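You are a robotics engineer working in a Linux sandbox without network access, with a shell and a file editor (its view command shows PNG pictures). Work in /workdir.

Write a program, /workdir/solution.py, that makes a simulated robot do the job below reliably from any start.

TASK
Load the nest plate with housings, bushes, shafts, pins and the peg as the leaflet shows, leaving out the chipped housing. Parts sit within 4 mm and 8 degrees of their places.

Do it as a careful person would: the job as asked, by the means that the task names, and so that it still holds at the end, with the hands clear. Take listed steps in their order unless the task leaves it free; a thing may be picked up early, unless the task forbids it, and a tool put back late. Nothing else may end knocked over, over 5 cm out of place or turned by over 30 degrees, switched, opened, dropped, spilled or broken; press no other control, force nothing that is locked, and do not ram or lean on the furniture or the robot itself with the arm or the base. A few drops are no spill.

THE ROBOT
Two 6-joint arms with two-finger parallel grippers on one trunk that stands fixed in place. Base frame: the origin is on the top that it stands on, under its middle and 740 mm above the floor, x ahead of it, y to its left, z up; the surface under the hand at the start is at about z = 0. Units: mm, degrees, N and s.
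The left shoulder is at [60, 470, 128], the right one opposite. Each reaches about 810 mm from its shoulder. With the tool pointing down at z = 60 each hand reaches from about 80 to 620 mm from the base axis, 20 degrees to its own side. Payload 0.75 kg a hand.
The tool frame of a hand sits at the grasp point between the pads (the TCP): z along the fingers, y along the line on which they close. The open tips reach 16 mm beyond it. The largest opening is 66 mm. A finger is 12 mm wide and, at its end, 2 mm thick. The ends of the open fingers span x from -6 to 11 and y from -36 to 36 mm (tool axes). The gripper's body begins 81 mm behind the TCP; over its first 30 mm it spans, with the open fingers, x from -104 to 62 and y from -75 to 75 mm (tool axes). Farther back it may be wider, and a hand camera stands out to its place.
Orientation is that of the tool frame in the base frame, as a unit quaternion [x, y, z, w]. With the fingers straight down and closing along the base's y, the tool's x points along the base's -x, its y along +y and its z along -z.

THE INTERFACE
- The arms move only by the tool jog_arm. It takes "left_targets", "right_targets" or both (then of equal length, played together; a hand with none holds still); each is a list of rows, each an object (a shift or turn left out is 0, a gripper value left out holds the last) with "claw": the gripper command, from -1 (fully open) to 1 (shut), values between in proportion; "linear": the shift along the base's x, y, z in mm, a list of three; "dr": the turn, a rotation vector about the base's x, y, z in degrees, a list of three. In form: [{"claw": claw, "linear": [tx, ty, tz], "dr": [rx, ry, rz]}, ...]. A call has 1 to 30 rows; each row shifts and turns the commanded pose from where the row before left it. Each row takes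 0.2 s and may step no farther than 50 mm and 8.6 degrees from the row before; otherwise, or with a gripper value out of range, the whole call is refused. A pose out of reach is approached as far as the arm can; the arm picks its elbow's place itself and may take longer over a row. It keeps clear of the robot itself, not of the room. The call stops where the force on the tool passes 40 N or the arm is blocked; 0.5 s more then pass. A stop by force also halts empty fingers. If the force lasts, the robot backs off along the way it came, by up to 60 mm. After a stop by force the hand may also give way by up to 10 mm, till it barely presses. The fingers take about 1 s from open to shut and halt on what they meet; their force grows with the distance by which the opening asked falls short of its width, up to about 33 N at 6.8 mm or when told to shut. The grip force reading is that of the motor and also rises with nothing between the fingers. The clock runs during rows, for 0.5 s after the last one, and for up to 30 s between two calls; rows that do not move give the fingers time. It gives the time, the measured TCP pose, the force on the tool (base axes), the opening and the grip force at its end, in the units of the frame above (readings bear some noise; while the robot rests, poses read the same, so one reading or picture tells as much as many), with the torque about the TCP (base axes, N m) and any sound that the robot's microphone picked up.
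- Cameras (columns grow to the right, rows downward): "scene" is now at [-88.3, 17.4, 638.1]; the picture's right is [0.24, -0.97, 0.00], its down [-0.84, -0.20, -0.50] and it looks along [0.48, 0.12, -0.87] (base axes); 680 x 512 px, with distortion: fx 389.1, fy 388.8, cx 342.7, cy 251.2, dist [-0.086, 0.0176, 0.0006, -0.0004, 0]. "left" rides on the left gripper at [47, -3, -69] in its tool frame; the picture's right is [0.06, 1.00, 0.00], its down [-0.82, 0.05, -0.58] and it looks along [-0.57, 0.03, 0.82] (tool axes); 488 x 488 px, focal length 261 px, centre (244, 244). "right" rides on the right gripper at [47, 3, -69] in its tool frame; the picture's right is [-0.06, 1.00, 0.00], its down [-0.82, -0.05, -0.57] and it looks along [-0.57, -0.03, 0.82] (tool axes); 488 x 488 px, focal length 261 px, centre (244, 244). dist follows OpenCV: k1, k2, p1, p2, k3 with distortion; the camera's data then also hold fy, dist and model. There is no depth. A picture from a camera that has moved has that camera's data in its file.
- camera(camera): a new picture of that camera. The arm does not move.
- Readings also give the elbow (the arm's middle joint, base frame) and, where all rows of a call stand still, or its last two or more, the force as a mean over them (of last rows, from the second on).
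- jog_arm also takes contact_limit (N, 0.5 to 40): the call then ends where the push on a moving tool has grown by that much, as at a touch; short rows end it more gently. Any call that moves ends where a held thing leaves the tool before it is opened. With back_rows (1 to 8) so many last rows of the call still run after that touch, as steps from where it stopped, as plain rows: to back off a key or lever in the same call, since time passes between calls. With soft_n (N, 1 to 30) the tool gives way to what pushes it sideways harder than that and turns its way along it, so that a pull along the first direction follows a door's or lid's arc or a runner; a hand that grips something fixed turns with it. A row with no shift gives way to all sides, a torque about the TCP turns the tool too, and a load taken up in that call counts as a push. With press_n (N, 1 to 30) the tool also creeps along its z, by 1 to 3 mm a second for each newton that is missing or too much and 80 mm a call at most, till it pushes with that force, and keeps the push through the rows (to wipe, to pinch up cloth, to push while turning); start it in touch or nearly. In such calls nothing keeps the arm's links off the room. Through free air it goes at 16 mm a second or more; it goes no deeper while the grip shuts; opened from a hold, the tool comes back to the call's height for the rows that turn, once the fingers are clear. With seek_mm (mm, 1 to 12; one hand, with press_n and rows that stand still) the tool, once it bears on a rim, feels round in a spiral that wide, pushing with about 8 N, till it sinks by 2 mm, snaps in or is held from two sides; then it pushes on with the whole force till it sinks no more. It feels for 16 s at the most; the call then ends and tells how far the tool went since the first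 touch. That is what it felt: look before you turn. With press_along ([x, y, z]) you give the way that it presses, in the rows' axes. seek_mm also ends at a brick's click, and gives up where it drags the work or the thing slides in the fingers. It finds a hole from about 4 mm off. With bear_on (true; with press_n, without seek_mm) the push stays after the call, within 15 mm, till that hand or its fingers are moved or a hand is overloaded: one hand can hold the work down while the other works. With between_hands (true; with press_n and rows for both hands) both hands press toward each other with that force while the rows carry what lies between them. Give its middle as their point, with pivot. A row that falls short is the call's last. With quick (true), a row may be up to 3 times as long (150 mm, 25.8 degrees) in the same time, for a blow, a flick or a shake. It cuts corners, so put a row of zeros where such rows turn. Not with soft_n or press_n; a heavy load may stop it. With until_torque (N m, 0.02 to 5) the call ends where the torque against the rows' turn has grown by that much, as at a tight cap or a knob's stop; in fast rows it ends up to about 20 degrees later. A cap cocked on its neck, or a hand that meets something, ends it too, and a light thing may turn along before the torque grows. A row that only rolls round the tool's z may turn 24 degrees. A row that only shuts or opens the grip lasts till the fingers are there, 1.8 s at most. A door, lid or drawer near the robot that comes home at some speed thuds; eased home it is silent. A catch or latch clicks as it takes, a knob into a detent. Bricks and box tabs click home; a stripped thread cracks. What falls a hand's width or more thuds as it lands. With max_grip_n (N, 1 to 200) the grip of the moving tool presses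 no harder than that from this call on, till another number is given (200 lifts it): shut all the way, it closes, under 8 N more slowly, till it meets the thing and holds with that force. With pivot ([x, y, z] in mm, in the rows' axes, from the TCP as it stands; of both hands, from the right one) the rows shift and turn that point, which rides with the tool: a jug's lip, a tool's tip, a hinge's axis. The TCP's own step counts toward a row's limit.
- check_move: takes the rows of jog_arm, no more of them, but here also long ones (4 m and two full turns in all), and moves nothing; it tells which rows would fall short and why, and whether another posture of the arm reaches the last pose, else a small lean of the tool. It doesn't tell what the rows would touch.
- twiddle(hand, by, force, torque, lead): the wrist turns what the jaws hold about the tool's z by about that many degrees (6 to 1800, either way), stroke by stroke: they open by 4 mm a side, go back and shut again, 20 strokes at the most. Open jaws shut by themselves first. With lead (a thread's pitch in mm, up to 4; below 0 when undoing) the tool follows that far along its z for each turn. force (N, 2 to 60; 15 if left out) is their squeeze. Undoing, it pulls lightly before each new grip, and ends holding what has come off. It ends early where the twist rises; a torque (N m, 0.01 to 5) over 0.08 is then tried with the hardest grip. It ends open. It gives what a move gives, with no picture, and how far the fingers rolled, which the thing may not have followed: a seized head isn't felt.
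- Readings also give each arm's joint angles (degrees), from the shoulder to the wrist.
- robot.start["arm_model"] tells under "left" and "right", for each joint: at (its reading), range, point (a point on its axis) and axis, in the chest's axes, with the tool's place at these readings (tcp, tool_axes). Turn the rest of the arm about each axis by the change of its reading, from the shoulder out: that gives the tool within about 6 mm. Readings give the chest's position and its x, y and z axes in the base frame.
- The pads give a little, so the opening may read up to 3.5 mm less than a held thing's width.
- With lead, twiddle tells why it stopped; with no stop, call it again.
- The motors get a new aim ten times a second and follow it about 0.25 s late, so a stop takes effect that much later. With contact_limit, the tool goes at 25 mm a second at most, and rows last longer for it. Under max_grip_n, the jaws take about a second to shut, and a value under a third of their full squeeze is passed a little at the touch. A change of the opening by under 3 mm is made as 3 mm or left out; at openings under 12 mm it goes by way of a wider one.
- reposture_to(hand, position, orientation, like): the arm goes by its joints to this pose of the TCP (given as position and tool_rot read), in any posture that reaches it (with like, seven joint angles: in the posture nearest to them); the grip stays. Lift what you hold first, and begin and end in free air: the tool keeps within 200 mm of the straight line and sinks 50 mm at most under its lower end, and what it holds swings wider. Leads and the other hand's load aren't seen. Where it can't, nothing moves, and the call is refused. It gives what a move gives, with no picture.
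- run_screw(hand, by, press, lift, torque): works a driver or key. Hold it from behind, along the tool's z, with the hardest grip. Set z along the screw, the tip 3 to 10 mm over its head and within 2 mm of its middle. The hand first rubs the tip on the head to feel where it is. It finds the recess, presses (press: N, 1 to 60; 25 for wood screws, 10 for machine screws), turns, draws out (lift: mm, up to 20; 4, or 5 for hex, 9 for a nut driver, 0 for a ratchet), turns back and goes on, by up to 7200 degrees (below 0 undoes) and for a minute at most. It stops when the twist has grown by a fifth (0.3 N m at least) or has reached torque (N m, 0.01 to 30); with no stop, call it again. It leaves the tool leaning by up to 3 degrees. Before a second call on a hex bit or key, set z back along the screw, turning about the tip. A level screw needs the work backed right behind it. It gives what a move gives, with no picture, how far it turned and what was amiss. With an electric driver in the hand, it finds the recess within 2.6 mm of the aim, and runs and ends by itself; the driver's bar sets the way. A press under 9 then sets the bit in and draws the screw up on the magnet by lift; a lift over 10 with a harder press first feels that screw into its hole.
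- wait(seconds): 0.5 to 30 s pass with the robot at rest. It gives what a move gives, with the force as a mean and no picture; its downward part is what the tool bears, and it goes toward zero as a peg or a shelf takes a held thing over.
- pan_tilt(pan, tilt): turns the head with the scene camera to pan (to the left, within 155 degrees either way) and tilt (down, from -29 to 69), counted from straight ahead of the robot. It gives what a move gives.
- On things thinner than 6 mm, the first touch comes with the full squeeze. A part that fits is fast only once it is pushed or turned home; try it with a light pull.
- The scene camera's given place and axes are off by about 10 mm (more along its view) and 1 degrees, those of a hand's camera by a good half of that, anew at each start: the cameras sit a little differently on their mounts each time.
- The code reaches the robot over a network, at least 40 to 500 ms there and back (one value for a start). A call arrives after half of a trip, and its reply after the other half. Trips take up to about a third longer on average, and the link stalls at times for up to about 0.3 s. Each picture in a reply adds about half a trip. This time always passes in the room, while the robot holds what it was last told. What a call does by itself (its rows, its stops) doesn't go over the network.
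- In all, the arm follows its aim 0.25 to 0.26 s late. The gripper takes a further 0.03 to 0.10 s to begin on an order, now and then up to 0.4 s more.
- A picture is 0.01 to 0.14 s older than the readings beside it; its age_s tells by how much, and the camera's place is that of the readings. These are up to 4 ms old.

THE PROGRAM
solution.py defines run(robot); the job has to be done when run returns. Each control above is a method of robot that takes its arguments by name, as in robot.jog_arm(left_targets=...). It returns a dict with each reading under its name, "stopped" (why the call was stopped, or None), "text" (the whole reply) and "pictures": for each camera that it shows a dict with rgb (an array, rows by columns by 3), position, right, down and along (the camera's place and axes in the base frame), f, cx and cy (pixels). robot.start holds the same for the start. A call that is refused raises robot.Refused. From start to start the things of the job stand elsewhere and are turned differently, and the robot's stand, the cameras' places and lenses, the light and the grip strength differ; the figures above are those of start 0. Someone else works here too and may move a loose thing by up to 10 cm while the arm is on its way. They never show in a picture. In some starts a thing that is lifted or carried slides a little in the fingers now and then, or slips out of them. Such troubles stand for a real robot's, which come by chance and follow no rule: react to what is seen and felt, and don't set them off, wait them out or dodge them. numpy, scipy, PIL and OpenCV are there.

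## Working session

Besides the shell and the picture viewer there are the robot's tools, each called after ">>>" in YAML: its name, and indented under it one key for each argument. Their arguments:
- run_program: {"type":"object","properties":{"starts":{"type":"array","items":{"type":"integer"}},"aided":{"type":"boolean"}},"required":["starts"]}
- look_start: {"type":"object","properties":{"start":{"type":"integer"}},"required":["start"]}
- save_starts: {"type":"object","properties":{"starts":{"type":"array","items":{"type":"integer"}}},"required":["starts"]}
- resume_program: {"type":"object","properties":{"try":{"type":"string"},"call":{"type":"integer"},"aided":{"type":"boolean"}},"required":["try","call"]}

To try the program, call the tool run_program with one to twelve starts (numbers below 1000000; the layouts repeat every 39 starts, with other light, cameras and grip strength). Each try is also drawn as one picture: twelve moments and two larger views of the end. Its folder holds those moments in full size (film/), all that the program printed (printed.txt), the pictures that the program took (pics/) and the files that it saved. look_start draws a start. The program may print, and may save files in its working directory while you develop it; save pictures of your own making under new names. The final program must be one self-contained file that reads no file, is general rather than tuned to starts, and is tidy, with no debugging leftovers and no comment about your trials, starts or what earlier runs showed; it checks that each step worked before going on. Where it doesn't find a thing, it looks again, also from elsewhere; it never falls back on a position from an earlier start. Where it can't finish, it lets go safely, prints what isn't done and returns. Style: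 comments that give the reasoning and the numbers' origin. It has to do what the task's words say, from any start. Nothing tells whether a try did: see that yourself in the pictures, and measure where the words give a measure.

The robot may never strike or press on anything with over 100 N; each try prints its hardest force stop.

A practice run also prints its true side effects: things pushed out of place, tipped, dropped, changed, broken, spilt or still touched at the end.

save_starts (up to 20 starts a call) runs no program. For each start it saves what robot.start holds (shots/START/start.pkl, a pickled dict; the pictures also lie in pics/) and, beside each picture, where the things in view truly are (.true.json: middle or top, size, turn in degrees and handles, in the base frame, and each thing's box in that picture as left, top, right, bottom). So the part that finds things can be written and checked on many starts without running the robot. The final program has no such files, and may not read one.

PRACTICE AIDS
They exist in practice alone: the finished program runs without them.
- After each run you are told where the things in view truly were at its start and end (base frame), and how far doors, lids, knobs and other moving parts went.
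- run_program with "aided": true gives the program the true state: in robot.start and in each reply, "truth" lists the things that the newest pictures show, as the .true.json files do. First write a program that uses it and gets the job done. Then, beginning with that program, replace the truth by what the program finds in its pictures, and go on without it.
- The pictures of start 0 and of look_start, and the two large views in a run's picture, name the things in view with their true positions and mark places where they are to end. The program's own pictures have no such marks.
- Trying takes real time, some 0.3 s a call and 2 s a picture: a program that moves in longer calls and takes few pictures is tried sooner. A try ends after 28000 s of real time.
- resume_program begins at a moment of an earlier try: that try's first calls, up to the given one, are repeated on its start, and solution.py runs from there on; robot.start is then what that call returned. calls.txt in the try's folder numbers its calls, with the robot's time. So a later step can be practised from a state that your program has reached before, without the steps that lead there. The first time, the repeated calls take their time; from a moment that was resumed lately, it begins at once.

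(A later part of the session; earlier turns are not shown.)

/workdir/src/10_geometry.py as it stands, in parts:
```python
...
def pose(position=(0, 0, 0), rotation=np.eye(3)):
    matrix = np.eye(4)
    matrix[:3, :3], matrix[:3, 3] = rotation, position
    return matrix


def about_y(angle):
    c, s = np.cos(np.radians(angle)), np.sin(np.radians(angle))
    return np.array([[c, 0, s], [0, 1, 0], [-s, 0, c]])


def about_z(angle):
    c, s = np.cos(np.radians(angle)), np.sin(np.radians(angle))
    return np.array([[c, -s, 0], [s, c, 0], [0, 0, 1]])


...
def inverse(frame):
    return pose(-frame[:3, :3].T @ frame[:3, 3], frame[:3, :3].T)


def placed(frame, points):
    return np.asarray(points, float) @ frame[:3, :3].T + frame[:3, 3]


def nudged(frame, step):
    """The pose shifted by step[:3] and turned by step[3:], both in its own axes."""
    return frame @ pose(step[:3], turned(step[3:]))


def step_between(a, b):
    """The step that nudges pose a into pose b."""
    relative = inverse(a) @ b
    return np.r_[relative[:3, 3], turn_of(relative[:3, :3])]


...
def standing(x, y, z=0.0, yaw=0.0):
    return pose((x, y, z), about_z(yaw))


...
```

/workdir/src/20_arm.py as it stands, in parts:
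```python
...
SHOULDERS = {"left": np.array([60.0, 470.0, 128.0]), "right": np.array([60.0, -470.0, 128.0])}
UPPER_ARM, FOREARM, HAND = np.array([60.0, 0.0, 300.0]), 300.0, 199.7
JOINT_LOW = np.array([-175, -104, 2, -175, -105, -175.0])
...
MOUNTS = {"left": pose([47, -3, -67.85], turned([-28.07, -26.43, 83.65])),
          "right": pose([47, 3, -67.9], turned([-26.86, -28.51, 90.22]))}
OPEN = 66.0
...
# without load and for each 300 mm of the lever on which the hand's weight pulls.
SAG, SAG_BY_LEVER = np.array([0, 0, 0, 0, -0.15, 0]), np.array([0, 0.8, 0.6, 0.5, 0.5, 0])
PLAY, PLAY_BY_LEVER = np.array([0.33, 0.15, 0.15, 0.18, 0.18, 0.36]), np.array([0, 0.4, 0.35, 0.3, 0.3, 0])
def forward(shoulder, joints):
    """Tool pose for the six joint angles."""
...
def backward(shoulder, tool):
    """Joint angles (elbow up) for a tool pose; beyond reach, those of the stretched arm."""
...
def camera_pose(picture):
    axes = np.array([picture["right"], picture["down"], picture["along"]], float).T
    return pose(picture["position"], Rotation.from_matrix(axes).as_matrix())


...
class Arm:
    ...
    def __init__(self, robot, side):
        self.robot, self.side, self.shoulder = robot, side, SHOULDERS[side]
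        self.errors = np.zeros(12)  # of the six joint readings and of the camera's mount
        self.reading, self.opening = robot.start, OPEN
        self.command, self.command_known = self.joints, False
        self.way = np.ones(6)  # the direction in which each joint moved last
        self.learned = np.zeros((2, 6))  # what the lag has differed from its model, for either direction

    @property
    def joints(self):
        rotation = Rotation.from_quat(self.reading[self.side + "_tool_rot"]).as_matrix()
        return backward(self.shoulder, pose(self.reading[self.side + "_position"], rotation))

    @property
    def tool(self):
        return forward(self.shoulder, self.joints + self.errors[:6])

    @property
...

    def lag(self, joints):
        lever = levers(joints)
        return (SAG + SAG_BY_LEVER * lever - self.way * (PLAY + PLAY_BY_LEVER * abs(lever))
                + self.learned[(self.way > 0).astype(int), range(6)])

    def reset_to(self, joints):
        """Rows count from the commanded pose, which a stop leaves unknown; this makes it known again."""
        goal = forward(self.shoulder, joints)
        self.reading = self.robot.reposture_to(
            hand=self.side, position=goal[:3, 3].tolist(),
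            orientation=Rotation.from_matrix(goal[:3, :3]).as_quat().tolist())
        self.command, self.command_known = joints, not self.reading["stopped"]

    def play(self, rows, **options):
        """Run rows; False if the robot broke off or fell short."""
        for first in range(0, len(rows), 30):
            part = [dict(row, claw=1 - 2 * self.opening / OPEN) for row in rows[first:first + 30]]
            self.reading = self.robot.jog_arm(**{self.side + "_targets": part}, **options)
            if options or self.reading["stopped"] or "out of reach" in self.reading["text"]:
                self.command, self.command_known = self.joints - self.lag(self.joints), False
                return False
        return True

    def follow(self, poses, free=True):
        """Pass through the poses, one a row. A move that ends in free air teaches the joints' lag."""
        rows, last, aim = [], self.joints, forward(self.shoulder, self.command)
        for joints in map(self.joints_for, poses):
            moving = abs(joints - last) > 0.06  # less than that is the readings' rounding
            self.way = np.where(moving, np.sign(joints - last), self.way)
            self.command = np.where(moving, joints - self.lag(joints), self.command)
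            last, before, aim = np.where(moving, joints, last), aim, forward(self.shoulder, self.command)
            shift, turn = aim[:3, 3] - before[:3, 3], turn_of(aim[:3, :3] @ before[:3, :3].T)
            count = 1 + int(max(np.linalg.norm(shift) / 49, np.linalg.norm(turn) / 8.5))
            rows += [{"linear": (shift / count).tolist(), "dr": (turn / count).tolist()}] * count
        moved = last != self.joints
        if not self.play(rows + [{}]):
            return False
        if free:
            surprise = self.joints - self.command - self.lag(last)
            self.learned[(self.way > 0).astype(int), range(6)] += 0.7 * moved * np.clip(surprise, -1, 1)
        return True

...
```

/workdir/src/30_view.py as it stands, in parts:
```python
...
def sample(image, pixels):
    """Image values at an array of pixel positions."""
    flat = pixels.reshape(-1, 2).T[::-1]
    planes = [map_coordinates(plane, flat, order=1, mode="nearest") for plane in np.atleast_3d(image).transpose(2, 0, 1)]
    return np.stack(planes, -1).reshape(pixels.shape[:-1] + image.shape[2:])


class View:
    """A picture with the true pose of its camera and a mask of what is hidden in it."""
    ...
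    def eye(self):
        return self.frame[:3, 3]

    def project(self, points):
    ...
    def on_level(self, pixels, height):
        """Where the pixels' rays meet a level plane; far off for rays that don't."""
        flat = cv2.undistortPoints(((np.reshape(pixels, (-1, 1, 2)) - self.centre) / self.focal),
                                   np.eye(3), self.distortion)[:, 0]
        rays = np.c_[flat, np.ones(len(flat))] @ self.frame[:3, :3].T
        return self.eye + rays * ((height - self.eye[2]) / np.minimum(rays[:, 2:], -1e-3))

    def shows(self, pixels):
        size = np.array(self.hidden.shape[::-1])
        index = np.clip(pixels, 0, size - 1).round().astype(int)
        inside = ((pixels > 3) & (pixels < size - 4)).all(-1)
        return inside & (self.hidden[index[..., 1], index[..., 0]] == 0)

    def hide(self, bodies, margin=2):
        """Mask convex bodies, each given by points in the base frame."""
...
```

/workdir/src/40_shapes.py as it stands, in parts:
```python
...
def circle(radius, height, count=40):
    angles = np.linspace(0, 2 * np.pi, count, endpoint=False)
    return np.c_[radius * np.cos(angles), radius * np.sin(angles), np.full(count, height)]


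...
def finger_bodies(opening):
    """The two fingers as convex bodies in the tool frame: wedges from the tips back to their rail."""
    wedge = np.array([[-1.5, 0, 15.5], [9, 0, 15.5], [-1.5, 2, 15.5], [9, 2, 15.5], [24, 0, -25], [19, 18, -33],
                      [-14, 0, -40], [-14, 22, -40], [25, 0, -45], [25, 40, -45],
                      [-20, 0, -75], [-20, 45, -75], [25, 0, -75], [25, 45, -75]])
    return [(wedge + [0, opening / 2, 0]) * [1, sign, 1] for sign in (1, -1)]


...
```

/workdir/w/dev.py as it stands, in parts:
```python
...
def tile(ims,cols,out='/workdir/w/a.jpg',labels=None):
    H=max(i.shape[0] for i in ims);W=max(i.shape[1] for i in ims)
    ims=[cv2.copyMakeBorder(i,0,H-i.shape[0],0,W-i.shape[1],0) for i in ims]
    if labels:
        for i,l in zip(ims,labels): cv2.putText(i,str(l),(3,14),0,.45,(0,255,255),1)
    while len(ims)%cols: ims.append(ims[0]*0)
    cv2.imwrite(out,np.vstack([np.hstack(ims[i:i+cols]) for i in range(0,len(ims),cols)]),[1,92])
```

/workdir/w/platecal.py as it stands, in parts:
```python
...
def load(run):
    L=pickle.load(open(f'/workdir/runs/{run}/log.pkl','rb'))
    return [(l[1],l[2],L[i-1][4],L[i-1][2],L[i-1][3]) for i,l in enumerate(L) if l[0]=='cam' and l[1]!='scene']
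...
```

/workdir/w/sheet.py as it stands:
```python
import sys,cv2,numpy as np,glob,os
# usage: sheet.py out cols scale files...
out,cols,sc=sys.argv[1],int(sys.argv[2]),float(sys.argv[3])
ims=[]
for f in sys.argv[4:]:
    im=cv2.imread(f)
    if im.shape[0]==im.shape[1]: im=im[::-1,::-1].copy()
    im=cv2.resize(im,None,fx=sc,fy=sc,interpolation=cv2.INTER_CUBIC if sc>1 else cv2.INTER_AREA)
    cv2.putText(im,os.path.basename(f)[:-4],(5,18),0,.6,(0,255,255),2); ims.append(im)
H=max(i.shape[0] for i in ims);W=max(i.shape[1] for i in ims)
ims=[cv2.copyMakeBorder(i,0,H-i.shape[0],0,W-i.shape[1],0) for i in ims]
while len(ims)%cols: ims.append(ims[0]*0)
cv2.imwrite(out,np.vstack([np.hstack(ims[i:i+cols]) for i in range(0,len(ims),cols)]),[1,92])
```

```bash
cd /workdir; ls runs/007_start1 runs/007_start1/pics; cat > w/an2.py <<'E'
exec(open('/workdir/w/dev.py').read())
import glob
E=collections.defaultdict(list)
for f in sorted(glob.glob(sys.argv[1]+'*/log.pkl')):
    for s,tag,g,t,q,c,w,l,st in pickle.load(open(f,'rb')):
        e=placed(t,[0,0,30])-placed(g,[0,0,30]); u=about_z(q[0]).T@e
        E[tag].append(np.r_[u,q-backward(SHOULDERS[s],g)])
for k,v in E.items():
    v=np.array(v);print(f'{k:9s} mean',v.mean(0),'rms',np.sqrt((v**2).mean(0)),'max',abs(v[:,:3]).max(0))
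E
python3 w/an2.py runs/007; python3 - <<'E'
import pickle
p=pickle.load(open('/workdir/runs/007_start2/scene.pkl','rb'))
for t in p[0][1]:
    if t['name'] in('leaflet','pin stand','peg stand') or 'plate' in t['name']: print(t)
print([t['name'] for t in p[0][1]])
E
```

```text
runs/007_start1:
calls.txt
film
film.png
log.pkl
pics
printed.txt
scene.pkl
solution.py

runs/007_start1/pics:
000_left.json
000_left.png
000_right.json
000_right.png
000_scene.json
000_scene.png
005_scene.json
005_scene.png
007_scene.json
007_scene.png
009_scene.json
009_scene.png
travel    mean [-10.95   0.27  -6.04   0.04  -0.51   1.18  -0.02  -0.66  -0.02] rms [21.55  1.65 12.6   0.19  0.98  2.54  0.17  1.44  0.18] max [45.39  5.48 34.29]
down      mean [-6.51  0.25 -3.66  0.02 -0.56  1.41  0.02 -0.69 -0.01] rms [12.77  0.65  7.37  0.11  1.34  3.11  0.12  1.59  0.2 ] max [26.23  1.78 23.69]
trimdown  mean [-1.42 -0.09  0.09 -0.05  0.06 -0.13  0.06  0.45 -0.04] rms [3.17 0.59 2.18 0.11 0.43 0.96 0.13 1.06 0.15] max [7.86 1.47 9.34]
trim0     mean [-1.6  -0.04 -0.41 -0.   -0.    0.1  -0.01  0.28  0.02] rms [3.23 0.7  1.97 0.06 0.37 0.64 0.14 0.67 0.14] max [13.86  2.18  5.76]
trim1     mean [-0.91 -0.11 -0.88  0.   -0.04  0.25 -0.04  0.03  0.04] rms [1.53 0.54 2.24 0.04 0.35 0.77 0.11 0.42 0.11] max [4.18 1.28 9.45]
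insert    mean [-0.13 -0.05 -0.04  0.    0.01 -0.04 -0.02  0.08 -0.02] rms [0.99 0.4  2.27 0.04 0.18 0.44 0.12 0.46 0.14] max [ 3.93  0.98 10.45]
up        mean [ 0.76 -0.01  0.06 -0.01 -0.24  0.47  0.02 -0.41 -0.  ] rms [1.86 0.63 4.33 0.06 1.23 2.19 0.15 1.39 0.1 ] max [ 6.1   1.89 15.18]
up2       mean [-4.34 -0.28  0.19 -0.03 -0.9   1.26 -0.   -0.9   0.01] rms [9.03 0.55 4.53 0.07 1.89 2.79 0.11 1.91 0.14] max [22.96  1.73 20.51]
['printed housing', 'printed housing', 'flanged bush', 'steel shaft', 'thick pin', 'printed housing', 'printed housing', 'flanged bush', 'steel shaft', 'thick pin', 'printed housing', 'printed housing', 'flanged bush', 'steel shaft', 'thick pin', 'ready peg']
```

```bash
cd /workdir && cat > w/an2.py <<'E'
exec(open('/workdir/w/dev.py').read())
import glob
E=collections.defaultdict(list)
for f in sorted(glob.glob(sys.argv[1]+'*/log.pkl')):
    L=pickle.load(open(f,'rb'))
    for i,(s,tag,g,t,q,c,w,l,st) in enumerate(L):
        if i%32>=24: continue
        e=placed(t,[0,0,30])-placed(g,[0,0,30]); u=about_z(q[0]).T@e
        E[tag].append(np.r_[u,q-backward(SHOULDERS[s],g)])
        if i%32==23: print(s,l[0],l[1])
        if f.endswith('start1/log.pkl') and i<16: print(tag,u,q-backward(SHOULDERS[s],g),q-c,w)
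for k,v in E.items():
    v=np.array(v);print(f'{k:9s} mean',v.mean(0),'rms',np.sqrt((v**2).mean(0)),'max',abs(v[:,:3]).max(0))
E
python3 w/an2.py runs/007
```

```text
travel [-0.77  0.1   0.8 ] [ 0.16 -0.1  -0.03 -0.22  0.21  0.18] [-0.17  0.21  1.06 -0.04  0.24  0.54] [ 1.  1. -1. -1. -1. -1.]
down [ 1.25 -0.34  0.4 ] [ 0.06  0.07 -0.17 -0.19 -0.08 -0.24] [ 0.39  0.32 -0.08 -0.36  0.1   0.25] [-1.  1.  1.  1. -1. -1.]
trimdown [ 0.21 -0.   -0.1 ] [-0.21  0.15 -0.17  0.33  0.17  0.05] [ 0.19  0.45 -0.2   0.05  0.29  0.28] [-1.  1.  1.  1. -1. -1.]
trim0 [ 0.07 -0.02 -0.3 ] [-0.   -0.01  0.07 -0.   -0.12 -0.  ] [ 0.18  0.44 -0.13  0.05  0.23  0.27] [-1.  1.  1.  1. -1. -1.]
trim1 [-0.07 -0.13 -0.3 ] [ 0.03  0.1  -0.06 -0.08  0.09  0.05] [ 0.21  0.54 -0.19 -0.03  0.34  0.33] [-1.  1.  1.  1. -1. -1.]
insert [-0.26 -0.36  0.5 ] [-0.06 -0.25  0.21  0.   -0.2  -0.17] [0.15 0.16 0.05 0.01 0.04 0.14] [-1.  1.  1.  1. -1. -1.]
up [-1.37 -0.34  1.5 ] [-0.08 -0.25  0.    0.04  0.35 -0.09] [0.07 1.3  1.04 0.04 0.02 0.06] [-1. -1. -1.  1.  1. -1.]
up2 [ 0.16 -0.13  1.2 ] [-0.02  0.01 -0.24  0.    0.23  0.34] [-0.23  1.39  0.83 -0.    0.15  0.02] [ 1. -1. -1.  1.  1.  1.]
travel [-0.53  0.43 -1.8 ] [ 0.04 -0.05  0.43  0.03 -0.26 -0.06] [-0.19  0.35  1.33  0.01 -0.19  0.26] [ 1.  1. -1. -1.  1. -1.]
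down [-0.47 -0.58 -0.7 ] [-0.08  0.32 -0.38  0.02  0.53 -0.18] [ 0.24  0.68 -0.37 -0.01  0.63  0.09] [-1.  1.  1. -1. -1. -1.]
trimdown [-0.09 -0.7  -0.9 ] [-0.09 -0.13  0.38  0.01 -0.42 -0.09] [ 0.15  0.51  0.12 -0.02  0.05 -0.02] [-1.  1.  1.  1. -1. -1.]
trim0 [-0.39 -0.77 -0.4 ] [-0.01 -0.05  0.16 -0.18 -0.09  0.02] [ 0.14  0.46  0.28 -0.17 -0.05 -0.03] [-1.  1.  1.  1. -1. -1.]
trim1 [-0.54 -0.8  -0.3 ] [-0.02  0.07 -0.06 -0.16  0.19  0.01] [ 0.12  0.53  0.23 -0.25  0.35 -0.05] [-1.  1.  1.  1. -1. -1.]
insert [-0.04  0.29  0.2 ] [ 0.02  0.04 -0.11  0.02  0.13  0.1 ] [ 0.15  0.57 -0.1  -0.17  0.44 -0.  ] [-1.  1.  1.  1. -1. -1.]
up [ 0.03 -0.11  1.7 ] [-0.09 -0.28  0.12  0.16 -0.12 -0.11] [ 0.06  1.56  1.32 -0.01 -0.23 -0.07] [-1. -1. -1.  1.  1. -1.]
up2 [-0.54  0.21  2.3 ] [ 0.04 -0.19 -0.13 -0.03  0.21  0.04] [-0.16  0.37  1.16 -0.07  0.02  0.01] [ 1.  1. -1. -1.  1.  1.]
right [-0.05 -0.39  0.16 -0.13 -0.04 -0.21] [-0.   -0.18  0.09 -0.    0.27  0.  ]
left [-0.1  -0.25 -0.01 -0.11  0.16 -0.11] [ 0.1   0.06 -0.07  0.3   0.33  0.23]
right [ 0.13 -0.42 -0.05  0.13 -0.11  0.21] [-0.   -0.06 -0.01 -0.1   0.39  0.02]
left [-0.19 -0.36  0.01  0.01  0.32 -0.06] [ 0.01 -0.06 -0.12 -0.06  0.32 -0.14]
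right [ 0.05 -0.44  0.08 -0.03  0.25 -0.24] [ 0.22 -0.21  0.08  0.16  0.23  0.18]
left [ 0.06 -0.23 -0.16 -0.31  0.01 -0.  ] [0.   0.01 0.05 0.05 0.24 0.07]
right [ 0.03 -0.16 -0.21  0.06  0.12 -0.15] [ 0.11 -0.11  0.07  0.08  0.2   0.02]
left [-0.02 -0.27 -0.03  0.01  0.04 -0.06] [ 0.02 -0.03 -0.01  0.08  0.13 -0.02]
travel    mean [-0.25 -0.14  0.15  0.01 -0.09  0.08 -0.04 -0.04 -0.02] rms [0.81 0.94 1.23 0.17 0.2  0.37 0.16 0.3  0.19] max [1.85 1.93 2.4 ]
down      mean [-0.18  0.29 -0.25  0.02 -0.01  0.04  0.04 -0.01 -0.05] rms [0.85 0.71 1.47 0.12 0.24 0.22 0.12 0.23 0.22] max [1.85 1.78 4.  ]
trimdown  mean [ 0.09 -0.17 -0.16 -0.06  0.05 -0.02  0.06  0.01 -0.06] rms [0.55 0.64 0.82 0.12 0.14 0.19 0.14 0.2  0.17] max [1.45 1.47 1.8 ]
trim0     mean [-0.68 -0.04 -0.92  0.01  0.05  0.12 -0.03  0.01  0.03] rms [1.01 0.67 1.17 0.05 0.09 0.2  0.14 0.18 0.15] max [3.06 2.18 3.  ]
trim1     mean [-0.48 -0.06 -0.53  0.01  0.03  0.06 -0.03  0.04  0.05] rms [0.73 0.51 0.75 0.04 0.06 0.12 0.12 0.18 0.12] max [1.75 1.28 1.9 ]
insert    mean [ 0.11 -0.12  0.39 -0.   -0.03 -0.05 -0.02  0.05 -0.01] rms [0.52 0.39 0.87 0.04 0.14 0.19 0.12 0.21 0.11] max [1.2  0.98 2.3 ]
up        mean [ 0.06 -0.01  0.55 -0.01 -0.01 -0.1   0.02  0.11 -0.01] rms [1.08 0.57 1.82 0.06 0.21 0.37 0.17 0.3  0.11] max [2.51 1.48 5.3 ]
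up2       mean [-0.17 -0.19  0.39 -0.02 -0.1   0.04 -0.01 -0.03  0.01] rms [0.74 0.41 1.16 0.06 0.19 0.22 0.11 0.21 0.12] max [1.75 0.75 2.6 ]
```

```bash
cd /workdir && cat > w/jq.py <<'E'
exec(open('/workdir/w/dev.py').read())
L=pickle.load(open('/workdir/runs/006_start78/log.pkl','rb'))
D=collections.defaultdict(list)
for a,b in zip(L,L[1:]):
    if a[0]=='go' and b[0]=='cam' and b[1]==a[1]:
        h=a[1];r=a[3];S=SHOULDERS[h]
        T=pose(r[h+'_position'],Rotation.from_quat(r[h+'_tool_rot']).as_matrix())
        q1=backward(S,T);q2=np.delete(r[h+'_joint angles'],2)*[-1,1,1,1,1,1];q3=backward(S,camera_pose(b[2])@inverse(MOUNTS[h]))
        q2=np.abs(q2)*np.sign(q1)
        D['pose-cam'+h].append(q1-q3);D['joint-cam'+h].append(q2-q3);D['pose-joint'+h].append(q1-q2)
        D['pos fk(j)-read'+h].append(forward(S,q2)[:3,3]-T[:3,3]);D['pos cam-read'+h].append(forward(S,q3)[:3,3]-T[:3,3])
for k,v in D.items(): print(k,np.mean(v,0),np.std(v,0))
print(np.delete(r[h+'_joint angles'],2),q1,b[2]['position'],b[2]['right'],r[h+'_tool_rot'])
for l in L:
    if l[0]=='go' and l[1]=='left':
        r=l[3];h='left';T=pose(r[h+'_position'],Rotation.from_quat(r[h+'_tool_rot']).as_matrix());q=backward(SHOULDERS[h],T)
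        if abs(q[3])>5: print(r[h+'_joint angles'],q)
E
python3 w/jq.py
```

```text
pose-camleft [-0.   -0.11  0.12  0.01  0.02  0.01] [0.08 0.06 0.09 0.09 0.07 0.11]
joint-camleft [-0.01 -0.02 -0.    0.01  0.08  0.06] [0.07 0.05 0.07 0.06 0.06 0.1 ]
pose-jointleft [ 0.01 -0.09  0.12  0.   -0.06 -0.06] [0.05 0.04 0.06 0.07 0.05 0.09]
pos fk(j)-readleft [ 0.39 -0.16  0.05] [0.26 0.27 0.18]
pos cam-readleft [ 0.76 -0.2  -0.08] [0.25 0.22 0.19]
pose-camright [-0.05  0.07 -0.09  0.03  0.07 -0.02] [0.04 0.08 0.16 0.05 0.13 0.1 ]
joint-camright [-0.05  0.17 -0.2   0.04  0.11 -0.06] [0.05 0.07 0.13 0.05 0.12 0.07]
pose-jointright [ 0.   -0.1   0.11 -0.01 -0.04  0.04] [0.04 0.05 0.09 0.06 0.08 0.08]
pos fk(j)-readright [ 0.13  0.24 -0.19] [0.26 0.2  0.33]
pos cam-readright [-0.27  0.04  0.07] [0.3  0.32 0.21]
[ 31.6 -14.1 112.8  47.4  60.7 -76.1] [-31.63 -14.17 112.87 -47.31  60.56  76.  ] [-83.4  20.8 643.7] [ 0.26 -0.97  0.  ] [0.65, 0.638, -0.289, 0.296]
[28.9, -13.8, 0.0, 125.7, 16.5, 48.4, -41.4] [-28.84 -13.88 125.78 -16.53  48.33  41.31]
[66.3, -12.8, 0.0, 125.7, -18.3, 54.8, 54.1] [-66.33 -12.87 125.83  18.29  54.75 -54.27]
[31.6, -14.1, 0.0, 112.8, 47.4, 60.7, -76.1] [-31.63 -14.17 112.87 -47.31  60.56  76.  ]
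```

```bash
cd /workdir && cat > w/jq.py <<'E'
exec(open('/workdir/w/dev.py').read())
np.set_printoptions(precision=3)
import glob
R=[]
for s in range(39):
    st=pickle.load(open(f'/workdir/shots/{s}/start.pkl','rb'))
    for h in SHOULDERS: R.append((h,st,st['pictures'][h]))
n0=len(R)
L=pickle.load(open('/workdir/runs/006_start78/log.pkl','rb'))
for a,b in zip(L,L[1:]):
    if a[0]=='go' and b[0]=='cam' and b[1]==a[1]: R.append((a[1],a[3],b[2]))
def T_(r,h): return pose(r[h+'_position'],Rotation.from_quat(r[h+'_tool_rot']).as_matrix())
def Q(r,h): return np.delete(r[h+'_joint angles'],2)*[-1,1,1,-1,1,-1]
for h in SHOULDERS:
    for sl in(slice(0,n0),slice(n0,None)):
        M=np.array([step_between(T_(r,h)@MOUNTS[h],camera_pose(p)) for hh,r,p in R[sl] if hh==h]);print(h,M.mean(0),M.std(0))
def fw(h,q,x):
    f=about_z(q[0])@about_y(q[1]);e=SHOULDERS[h]+[x[4],0,x[5]]+f@[60+x[0],0,300+x[1]];f=f@about_y(q[2]);w=e+(300+x[2])*f[:,2]
    f=f@about_z(q[3])@about_y(q[4])@about_z(q[5]);return pose(w+(200+x[3])*f[:,2],f)
res=lambda x:np.ravel([fw(h,Q(r,h),x)[:3,3]-r[h+'_position'] for h,r,p in R])
s=least_squares(res,np.zeros(6));print(s.x,np.std(s.fun),np.std(res(np.array([0,0,0,-.3,0,0]))),np.std(res(np.zeros(6))))
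print(np.std([step_between(fw(h,Q(r,h),s.x),T_(r,h)) for h,r,p in R],0),np.std([step_between(fw(h,Q(r,h),s.x)@MOUNTS[h],camera_pose(p)) for h,r,p in R],0))
print(R[0][2]['position'],list(R[0][2]['right']), R[0][1]['chest position'])
print(np.std([r['chest position'] for h,r,p in R],0))
E
python3 w/jq.py
```

```text
left [ 0.025 -0.041 -0.005 -0.01   0.006 -0.032] [0.554 0.448 0.271 0.067 0.073 0.068]
left [ 0.028  0.271  0.309 -0.036  0.008 -0.017] [0.54  0.378 0.343 0.06  0.035 0.063]
right [-0.098  0.009 -0.043 -0.004 -0.003  0.009] [0.344 0.244 0.254 0.062 0.081 0.06 ]
right [ 0.077 -0.127 -0.125 -0.042  0.004 -0.051] [0.324 0.316 0.262 0.057 0.057 0.084]
[-122.078 -337.388 -259.83  -456.743  267.743 -170.774] 188.53620021888287 256.97741965772786 256.9379138834582
[142.675 280.496  82.243   6.489   0.06   44.186] [275.475 115.731  91.598   0.388  28.345  34.498]
[297.9 233.5 311.3] [np.float64(-0.0548), np.float64(0.9983), np.float64(0.0151)] [-0.1, -0.1, 127.9]
[0.069 0.074 0.085]
```

```bash
cd /workdir && sed -i "s/def Q(r,h): .*/def Q(r,h): m=-1 if h=='left' else 1; return np.delete(r[h+'_joint angles'],2)*[m,1,1,m,1,m]/" w/jq.py && python3 w/jq.py | tail -4
```

```text
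[-0.513  0.011  0.061 -0.056  0.06   0.237] 0.2342446450580982 0.33540298896044146 0.4046069035287392
[0.238 0.237 0.227 0.059 0.059 0.068] [0.464 0.411 0.347 0.057 0.07  0.088]
[297.9 233.5 311.3] [np.float64(-0.0548), np.float64(0.9983), np.float64(0.0151)] [-0.1, -0.1, 127.9]
[0.069 0.074 0.085]
```

```bash
cd /workdir && cat > w/jq2.py <<'E'
exec(open('/workdir/w/dev.py').read())
L=pickle.load(open('/workdir/runs/006_start78/log.pkl','rb'))
for i,l in enumerate(L):
    if l[0]=='cam' and l[3]=='finger':
        h=l[1]
        for a in ([L[i-2]] if L[i-2][0]=='go' else [])+[L[i-1]]:
            r=a[3];print(h,r['t'],r[h+'_position'],r[h+'_joint angles'],r[h+'_tool_rot'],l[2]['position'])
E
python3 w/jq2.py
```

```text
left 58.8 [301.3, 403.2, 110.3] [16.0, -15.3, 0.0, 129.5, -0.7, 66.3, 15.7] [0.005, 1.0, 0.007, -0.002] [255.2 399.3 178.4]
left 60.4 [301.6, 403.1, 110.6] [16.1, -15.3, 0.0, 129.4, -0.7, 66.3, 15.7] [0.005, 1.0, 0.006, -0.002] [255.2 399.3 178.4]
left 62.6 [301.4, 402.1, 111.1] [16.3, -15.3, 0.0, 129.4, -0.7, 66.4, 15.7] [0.007, 1.0, 0.007, -0.002] [255.2 398.7 178.9]
left 64.8 [301.7, 402.0, 111.3] [16.3, -15.3, 0.0, 129.3, -0.7, 66.4, 15.7] [0.008, 1.0, 0.007, -0.002] [255.4 398.7 179. ]
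left 67.0 [301.7, 401.8, 111.3] [16.3, -15.3, 0.0, 129.3, -0.8, 66.4, 15.6] [0.008, 1.0, 0.007, -0.002] [255.6 398.6 179.2]
left 69.1 [301.6, 401.8, 111.3] [16.3, -15.1, 0.0, 129.1, -0.8, 66.6, 15.3] [0.01, 1.0, 0.007, -0.003] [255.8 398.7 179.4]
left 71.3 [301.8, 401.7, 111.5] [16.3, -15.1, 0.0, 129.1, -0.8, 66.6, 15.3] [0.01, 1.0, 0.007, -0.003] [256.  398.6 179.6]
right 142.5 [241.8, -319.1, 113.1] [35.6, -18.7, 0.0, 132.1, 5.3, 66.6, 38.2] [0.041, 0.998, 0.033, -0.025] [ 197.8 -317.3  183.3]
right 144.2 [241.7, -319.3, 112.9] [35.6, -18.7, 0.0, 132.2, 5.2, 66.6, 38.2] [0.042, 0.998, 0.033, -0.026] [ 197.8 -317.3  183.3]
right 146.3 [241.1, -320.6, 113.0] [35.5, -18.8, 0.0, 132.2, 5.2, 66.9, 38.0] [0.04, 0.998, 0.032, -0.026] [ 197.8 -318.3  183.5]
right 148.4 [241.1, -320.7, 112.9] [35.4, -18.9, 0.0, 132.3, 5.2, 66.8, 38.0] [0.041, 0.998, 0.032, -0.026] [ 197.7 -318.4  183.4]
right 150.6 [241.0, -320.7, 112.8] [35.4, -18.9, 0.0, 132.3, 5.2, 66.8, 38.0] [0.041, 0.998, 0.032, -0.026] [ 197.7 -318.5  183.3]
right 152.7 [241.0, -320.8, 112.8] [35.4, -18.9, 0.0, 132.4, 5.2, 66.7, 38.0] [0.041, 0.998, 0.032, -0.026] [ 197.6 -318.6  183.2]
right 154.9 [241.2, -322.0, 112.7] [35.2, -18.9, 0.0, 132.4, 5.1, 66.9, 37.7] [0.039, 0.998, 0.032, -0.027] [ 197.7 -319.7  183.1]
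```

```bash
cd /workdir
python3 - <<'E'
s=open('/workdir/src/20_arm.py').read()
s=s.replace("np.array([60.0, 0.0, 300.0]), 300.0, 199.7","np.array([59.5, 0.0, 300.0]), 300.0, 200.0")
s=s.replace('''        self.reading, self.opening = robot.start, OPEN
''','''        self.opening = OPEN
        self.note(robot.start)
''')
a=s.index("    @property\n    def joints(self)");b=s.index("    def lag(self")
s=s[:a]+'''    def note(self, reading):
        """Take in a reading. Its joint angles are rounded to 0.1 degrees; its position sharpens them."""
        sign = -1 if self.side == "left" else 1
        joints = np.delete(reading[self.side + "_joint angles"], 2) * [sign, 1, 1, sign, 1, sign]
        here = forward(self.shoulder, joints)[:3, 3]
        slopes = np.array([forward(self.shoulder, joints + step)[:3, 3] - here for step in np.eye(6)])
        miss = reading[self.side + "_position"] - here
        self.joints = joints + slopes @ np.linalg.solve(slopes.T @ slopes + 10 * np.eye(3), miss)
        self.width, self.stopped = reading[self.side + "_width"], reading.get("stopped")

    @property
    def tool(self):
        return forward(self.shoulder, self.joints + self.errors[:6])

    def joints_for(self, tool):
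        return backward(self.shoulder, tool) - self.errors[:6]

    def camera_at(self, joints, errors):
        return nudged(forward(self.shoulder, joints + errors[:6]), errors[6:]) @ MOUNTS[self.side]

    def look(self):
        picture = self.robot.camera(camera=self.side)["pictures"][self.side]
        view = View(picture, self.camera_at(self.joints, self.errors))
        view.hide([placed(self.tool, body) for body in finger_bodies(self.width)])
        return view

'''+s[b:]
s=s.replace('''        self.reading = self.robot.reposture_to(
            hand=self.side, position=goal[:3, 3].tolist(),
            orientation=Rotation.from_matrix(goal[:3, :3]).as_quat().tolist())
        self.command, self.command_known = joints, not self.reading["stopped"]''','''        self.note(self.robot.reposture_to(hand=self.side, position=goal[:3, 3].tolist(),
                                          orientation=Rotation.from_matrix(goal[:3, :3]).as_quat().tolist()))
        self.command, self.command_known = joints, not self.stopped''')
s=s.replace('''            self.reading = self.robot.jog_arm(**{self.side + "_targets": part}, **options)
            if options or self.reading["stopped"] or "out of reach" in self.reading["text"]:''','''            reply = self.robot.jog_arm(**{self.side + "_targets": part}, **options)
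            self.note(reply)
            if options or self.stopped or "out of reach" in reply["text"]:''')
s=s.replace("SAG, SAG_BY_LEVER = np.array([0, 0, 0, 0, -0.15, 0]), np.array([0, 0.8, 0.6, 0.5, 0.5, 0])","SAG, SAG_BY_LEVER = np.array([0, -0.1, -0.05, 0, 0.0, 0]), np.array([0, 0.8, 0.6, 0.5, 0.5, 0])")
s=s.replace("abs(joints - last) > 0.06  # less than that is the readings' rounding","abs(joints - last) > 0.05  # less than that is lost in the readings' rounding")
open('/workdir/src/20_arm.py','w').write(s)
E
python3 w/sheet.py w/a.jpg 2 1.0 runs/007_start1/pics/005_scene.png runs/007_start2/pics/005_scene.png runs/007_start3/pics/007_scene.png runs/007_start4/pics/009_scene.png
python3 - <<'E'
import pickle,json,glob
for f in sorted(glob.glob('/workdir/shots/*/pics/*true.json')):
    d=json.load(open(f))
    d=d if isinstance(d,list) else d.get('things',d)
    for t in d:
        if t['name'] in('leaflet',): print(f[15:20],{k:v for k,v in t.items() if k not in('box','name')})
E
```

```text
2/pic {'centre': [541.0, 237.0, 133.0], 'size': [420.0, 193.0, 265.0], 'yaw': -91.0, 'tilt': 0, 'foot_top_z': [0.0, 265.0]}
2/pic {'centre': [541.0, 237.0, 133.0], 'size': [420.0, 193.0, 265.0], 'yaw': -91.0, 'tilt': 0, 'foot_top_z': [0.0, 265.0]}
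2/pic {'centre': [541.0, 237.0, 133.0], 'size': [420.0, 193.0, 265.0], 'yaw': -91.0, 'tilt': 0, 'foot_top_z': [0.0, 265.0]}[ WARN:0@0.018] global loadsave.cpp:275 findDecoder imread_('runs/007_start2/pics/005_scene.png'): can't open/read file: check file path/integrity
Traceback (most recent call last):
  File "/workdir/w/sheet.py", line 7, in <module>
    if im.shape[0]==im.shape[1]: im=im[::-1,::-1].copy()
       ^^^^^^^^
AttributeError: 'NoneType' object has no attribute 'shape'
```

View /workdir/w/a.jpg

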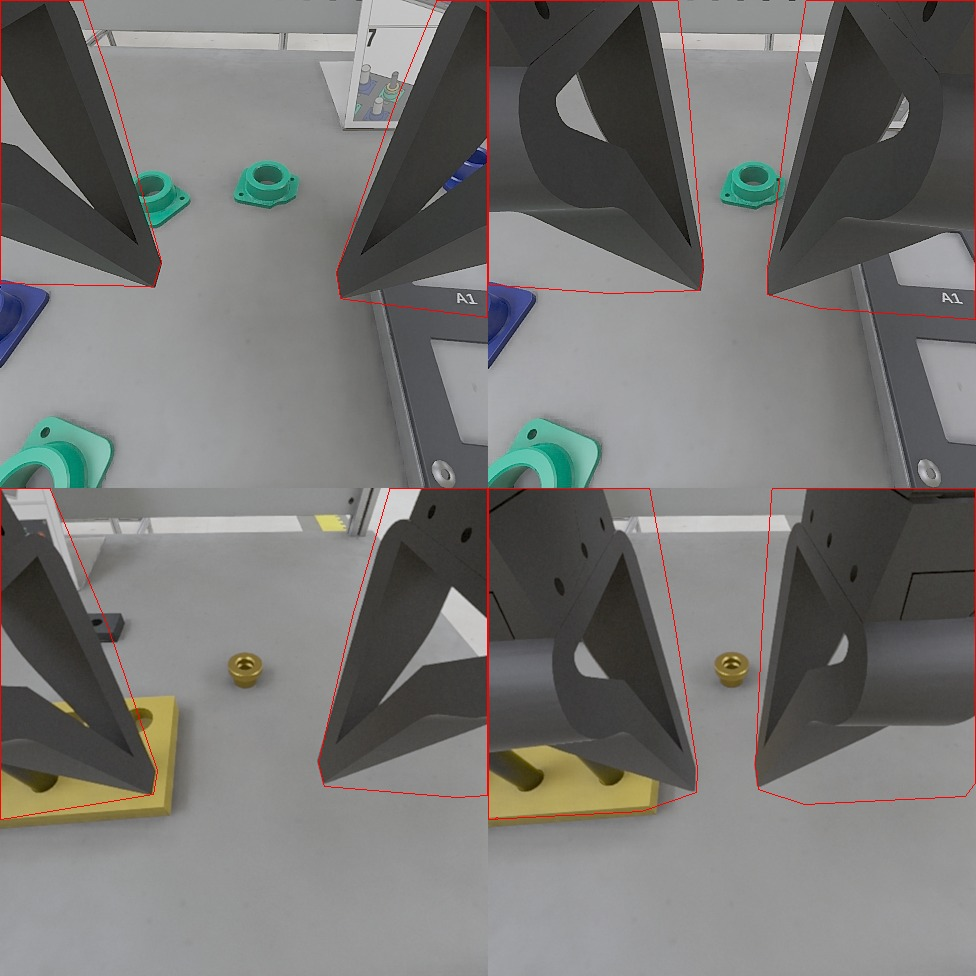

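```bash
cd /workdir && ls runs/007_start2 runs/007_start2/pics; cat > w/s1.py <<'E'
exec(open('/workdir/w/dev.py').read())
ims=[]
for s,k in((1,0),(2,0),(3,1),(4,2)):
    p=pickle.load(open(f'runs/007_start{s}/scene.pkl','rb'))[k][0];v=View(p,camera_pose(p))
    im=np.clip(v.rgb,0,255).astype(np.uint8)[...,::-1].copy()
    if s==2:
        F=standing(541,237,0,-1)
        P=np.array([[x,y,z] for x in(-96.5,96.5) for y in(-210,210) for z in(0,265)])
        for u in v.project(placed(F,P)): cv2.circle(im,tuple(u.round().astype(int).tolist()),3,(0,0,255),1)
    ims.append(im)
tile(ims,2)
E
python3 w/s1.py
```

```text
runs/007_start2:
calls.txt
film
film.png
log.pkl
pics
printed.txt
scene.pkl
solution.py

runs/007_start2/pics:
000_left.json
000_left.png
000_right.json
000_right.png
000_scene.json
000_scene.png
004_scene.json
004_scene.png
006_scene.json
006_scene.png
008_scene.json
008_scene.png
```

View /workdir/w/a.jpg

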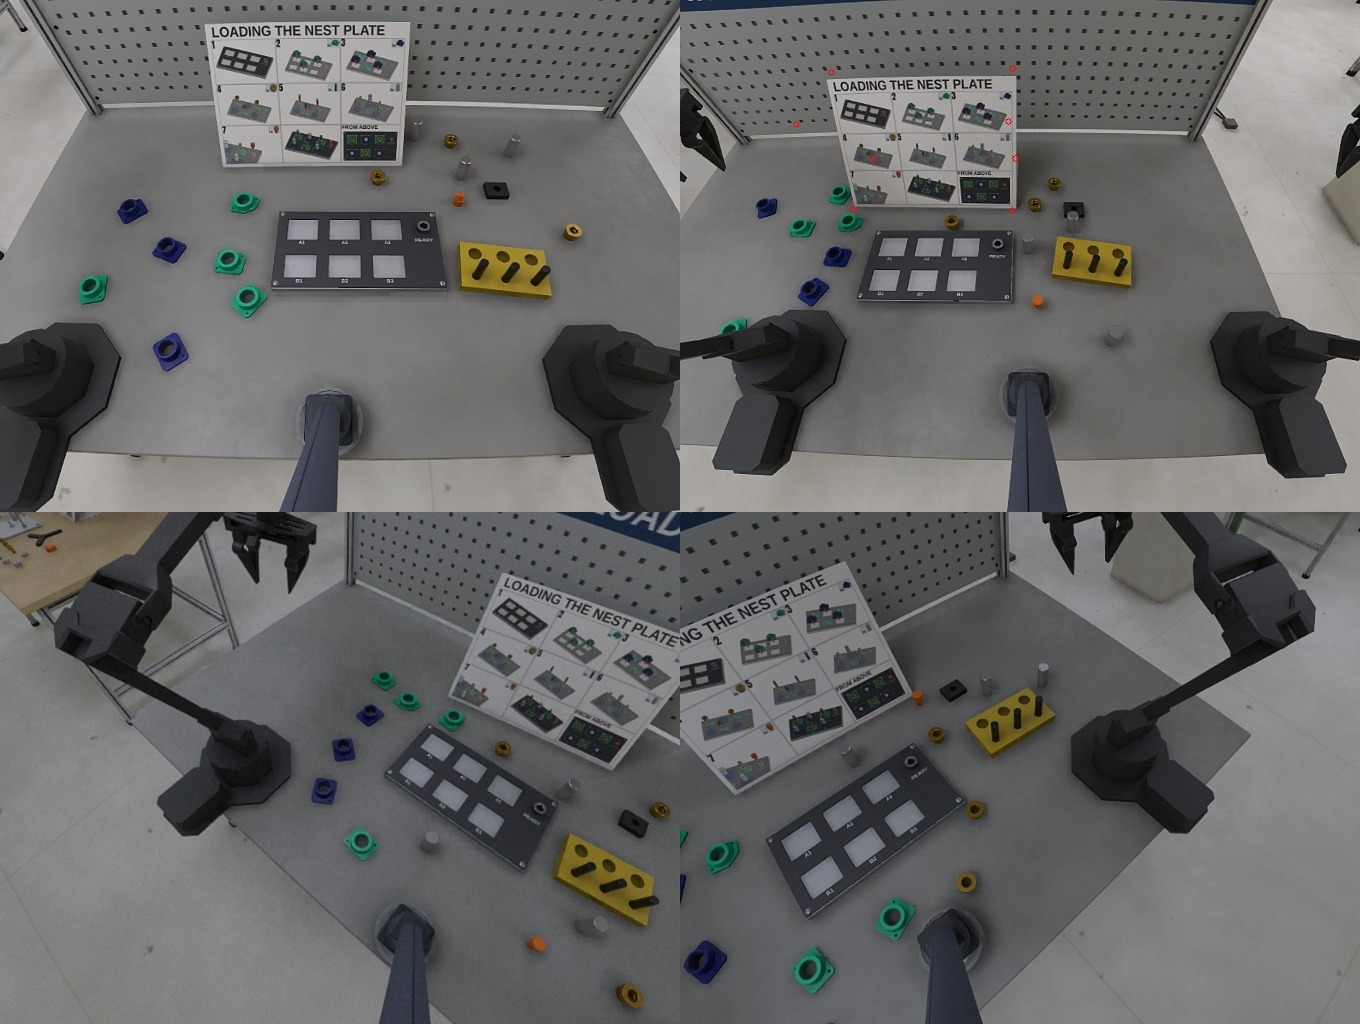

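```bash
cd /workdir && head -5 runs/007_start1/calls.txt | cut -c1-200; cat > w/s2.py <<'E'
exec(open('/workdir/w/dev.py').read())
def V(s,k):
    p=pickle.load(open(f'runs/007_start{s}/scene.pkl','rb'))[k][0];return View(p,camera_pose(p))
for s,c,peg in((1,[(223,167),(403,165),(205,25),(409,22)],[(100,114),(400,110),(598,113)]),(2,[(173,207),(335,207),(147,79),(336,76)],[(66,140),(400,137),(516,141)])):
    v=V(s,0);print(v.on_level(np.array(c[:2],float),0),v.on_level(np.array(c[2:],float),265),v.on_level(np.array(peg,float),0),sep='\n')
ims=[]
for s in range(39):
    st=pickle.load(open(f'shots/{s}/start.pkl','rb'));p=st['pictures']['scene'];v=View(p,camera_pose(p))
    X,Y=np.meshgrid(np.arange(1000,600,-4.),np.arange(800,-800,-4.),indexing='ij');uv=v.project(np.stack([X,Y,0*X],-1))
    im=np.clip(sample(v.rgb,uv)*v.shows(uv)[...,None],0,255).astype(np.uint8)[...,::-1].copy();im[::25,::8]=(0,0,255)
    if s%2==0: ims.append(im)
tile(ims,3,labels=range(0,39,2))
E
python3 w/s2.py
```

```text
1 2.0 s reposture_to
2 4.5 s reposture_to
3 5.7 s pan_tilt
4 5.8 s camera
5 7.5 s pan_tilt
[[ 546.74  276.45    0.  ]
 [ 551.   -140.19    0.  ]]
[[ 673.03  267.98  265.  ]
 [ 677.72 -130.28  265.  ]]
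[[ 752.54  651.35    0.  ]
 [ 750.14 -150.48    0.  ]
 [ 757.98 -693.89    0.  ]]
[[453.57 450.5    0.  ]
 [450.73  21.15   0.  ]]
[[609.57 443.64 265.  ]
 [601.71  16.1  265.  ]]
[[ 746.49  911.45    0.  ]
 [ 731.77 -174.78    0.  ]
 [ 725.38 -541.99    0.  ]]
```

View /workdir/w/a.jpg

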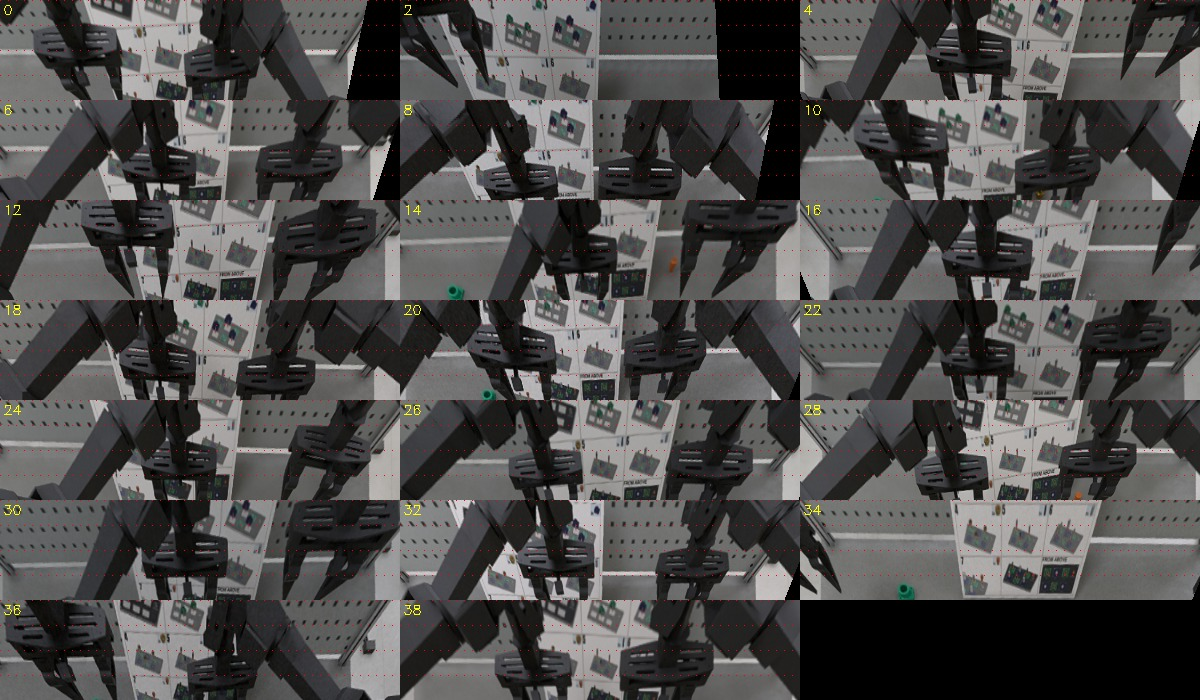

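```bash
cd /workdir && cat > w/s3.py <<'E'
exec(open('/workdir/w/dev.py').read())
p=pickle.load(open(f'runs/007_start1/scene.pkl','rb'))[0][0]
H=cv2.getPerspectiveTransform(np.float32([(223,167),(403,165),(205,25),(409,22)]),np.float32([(20,614),(860,614),(20,20),(860,20)]))
im=cv2.warpPerspective(p['rgb'],H,(880,634),flags=cv2.INTER_CUBIC)
cv2.imwrite('w/a.jpg',im[...,::-1])
E
python3 w/s3.py
```

```text
(no output)
```

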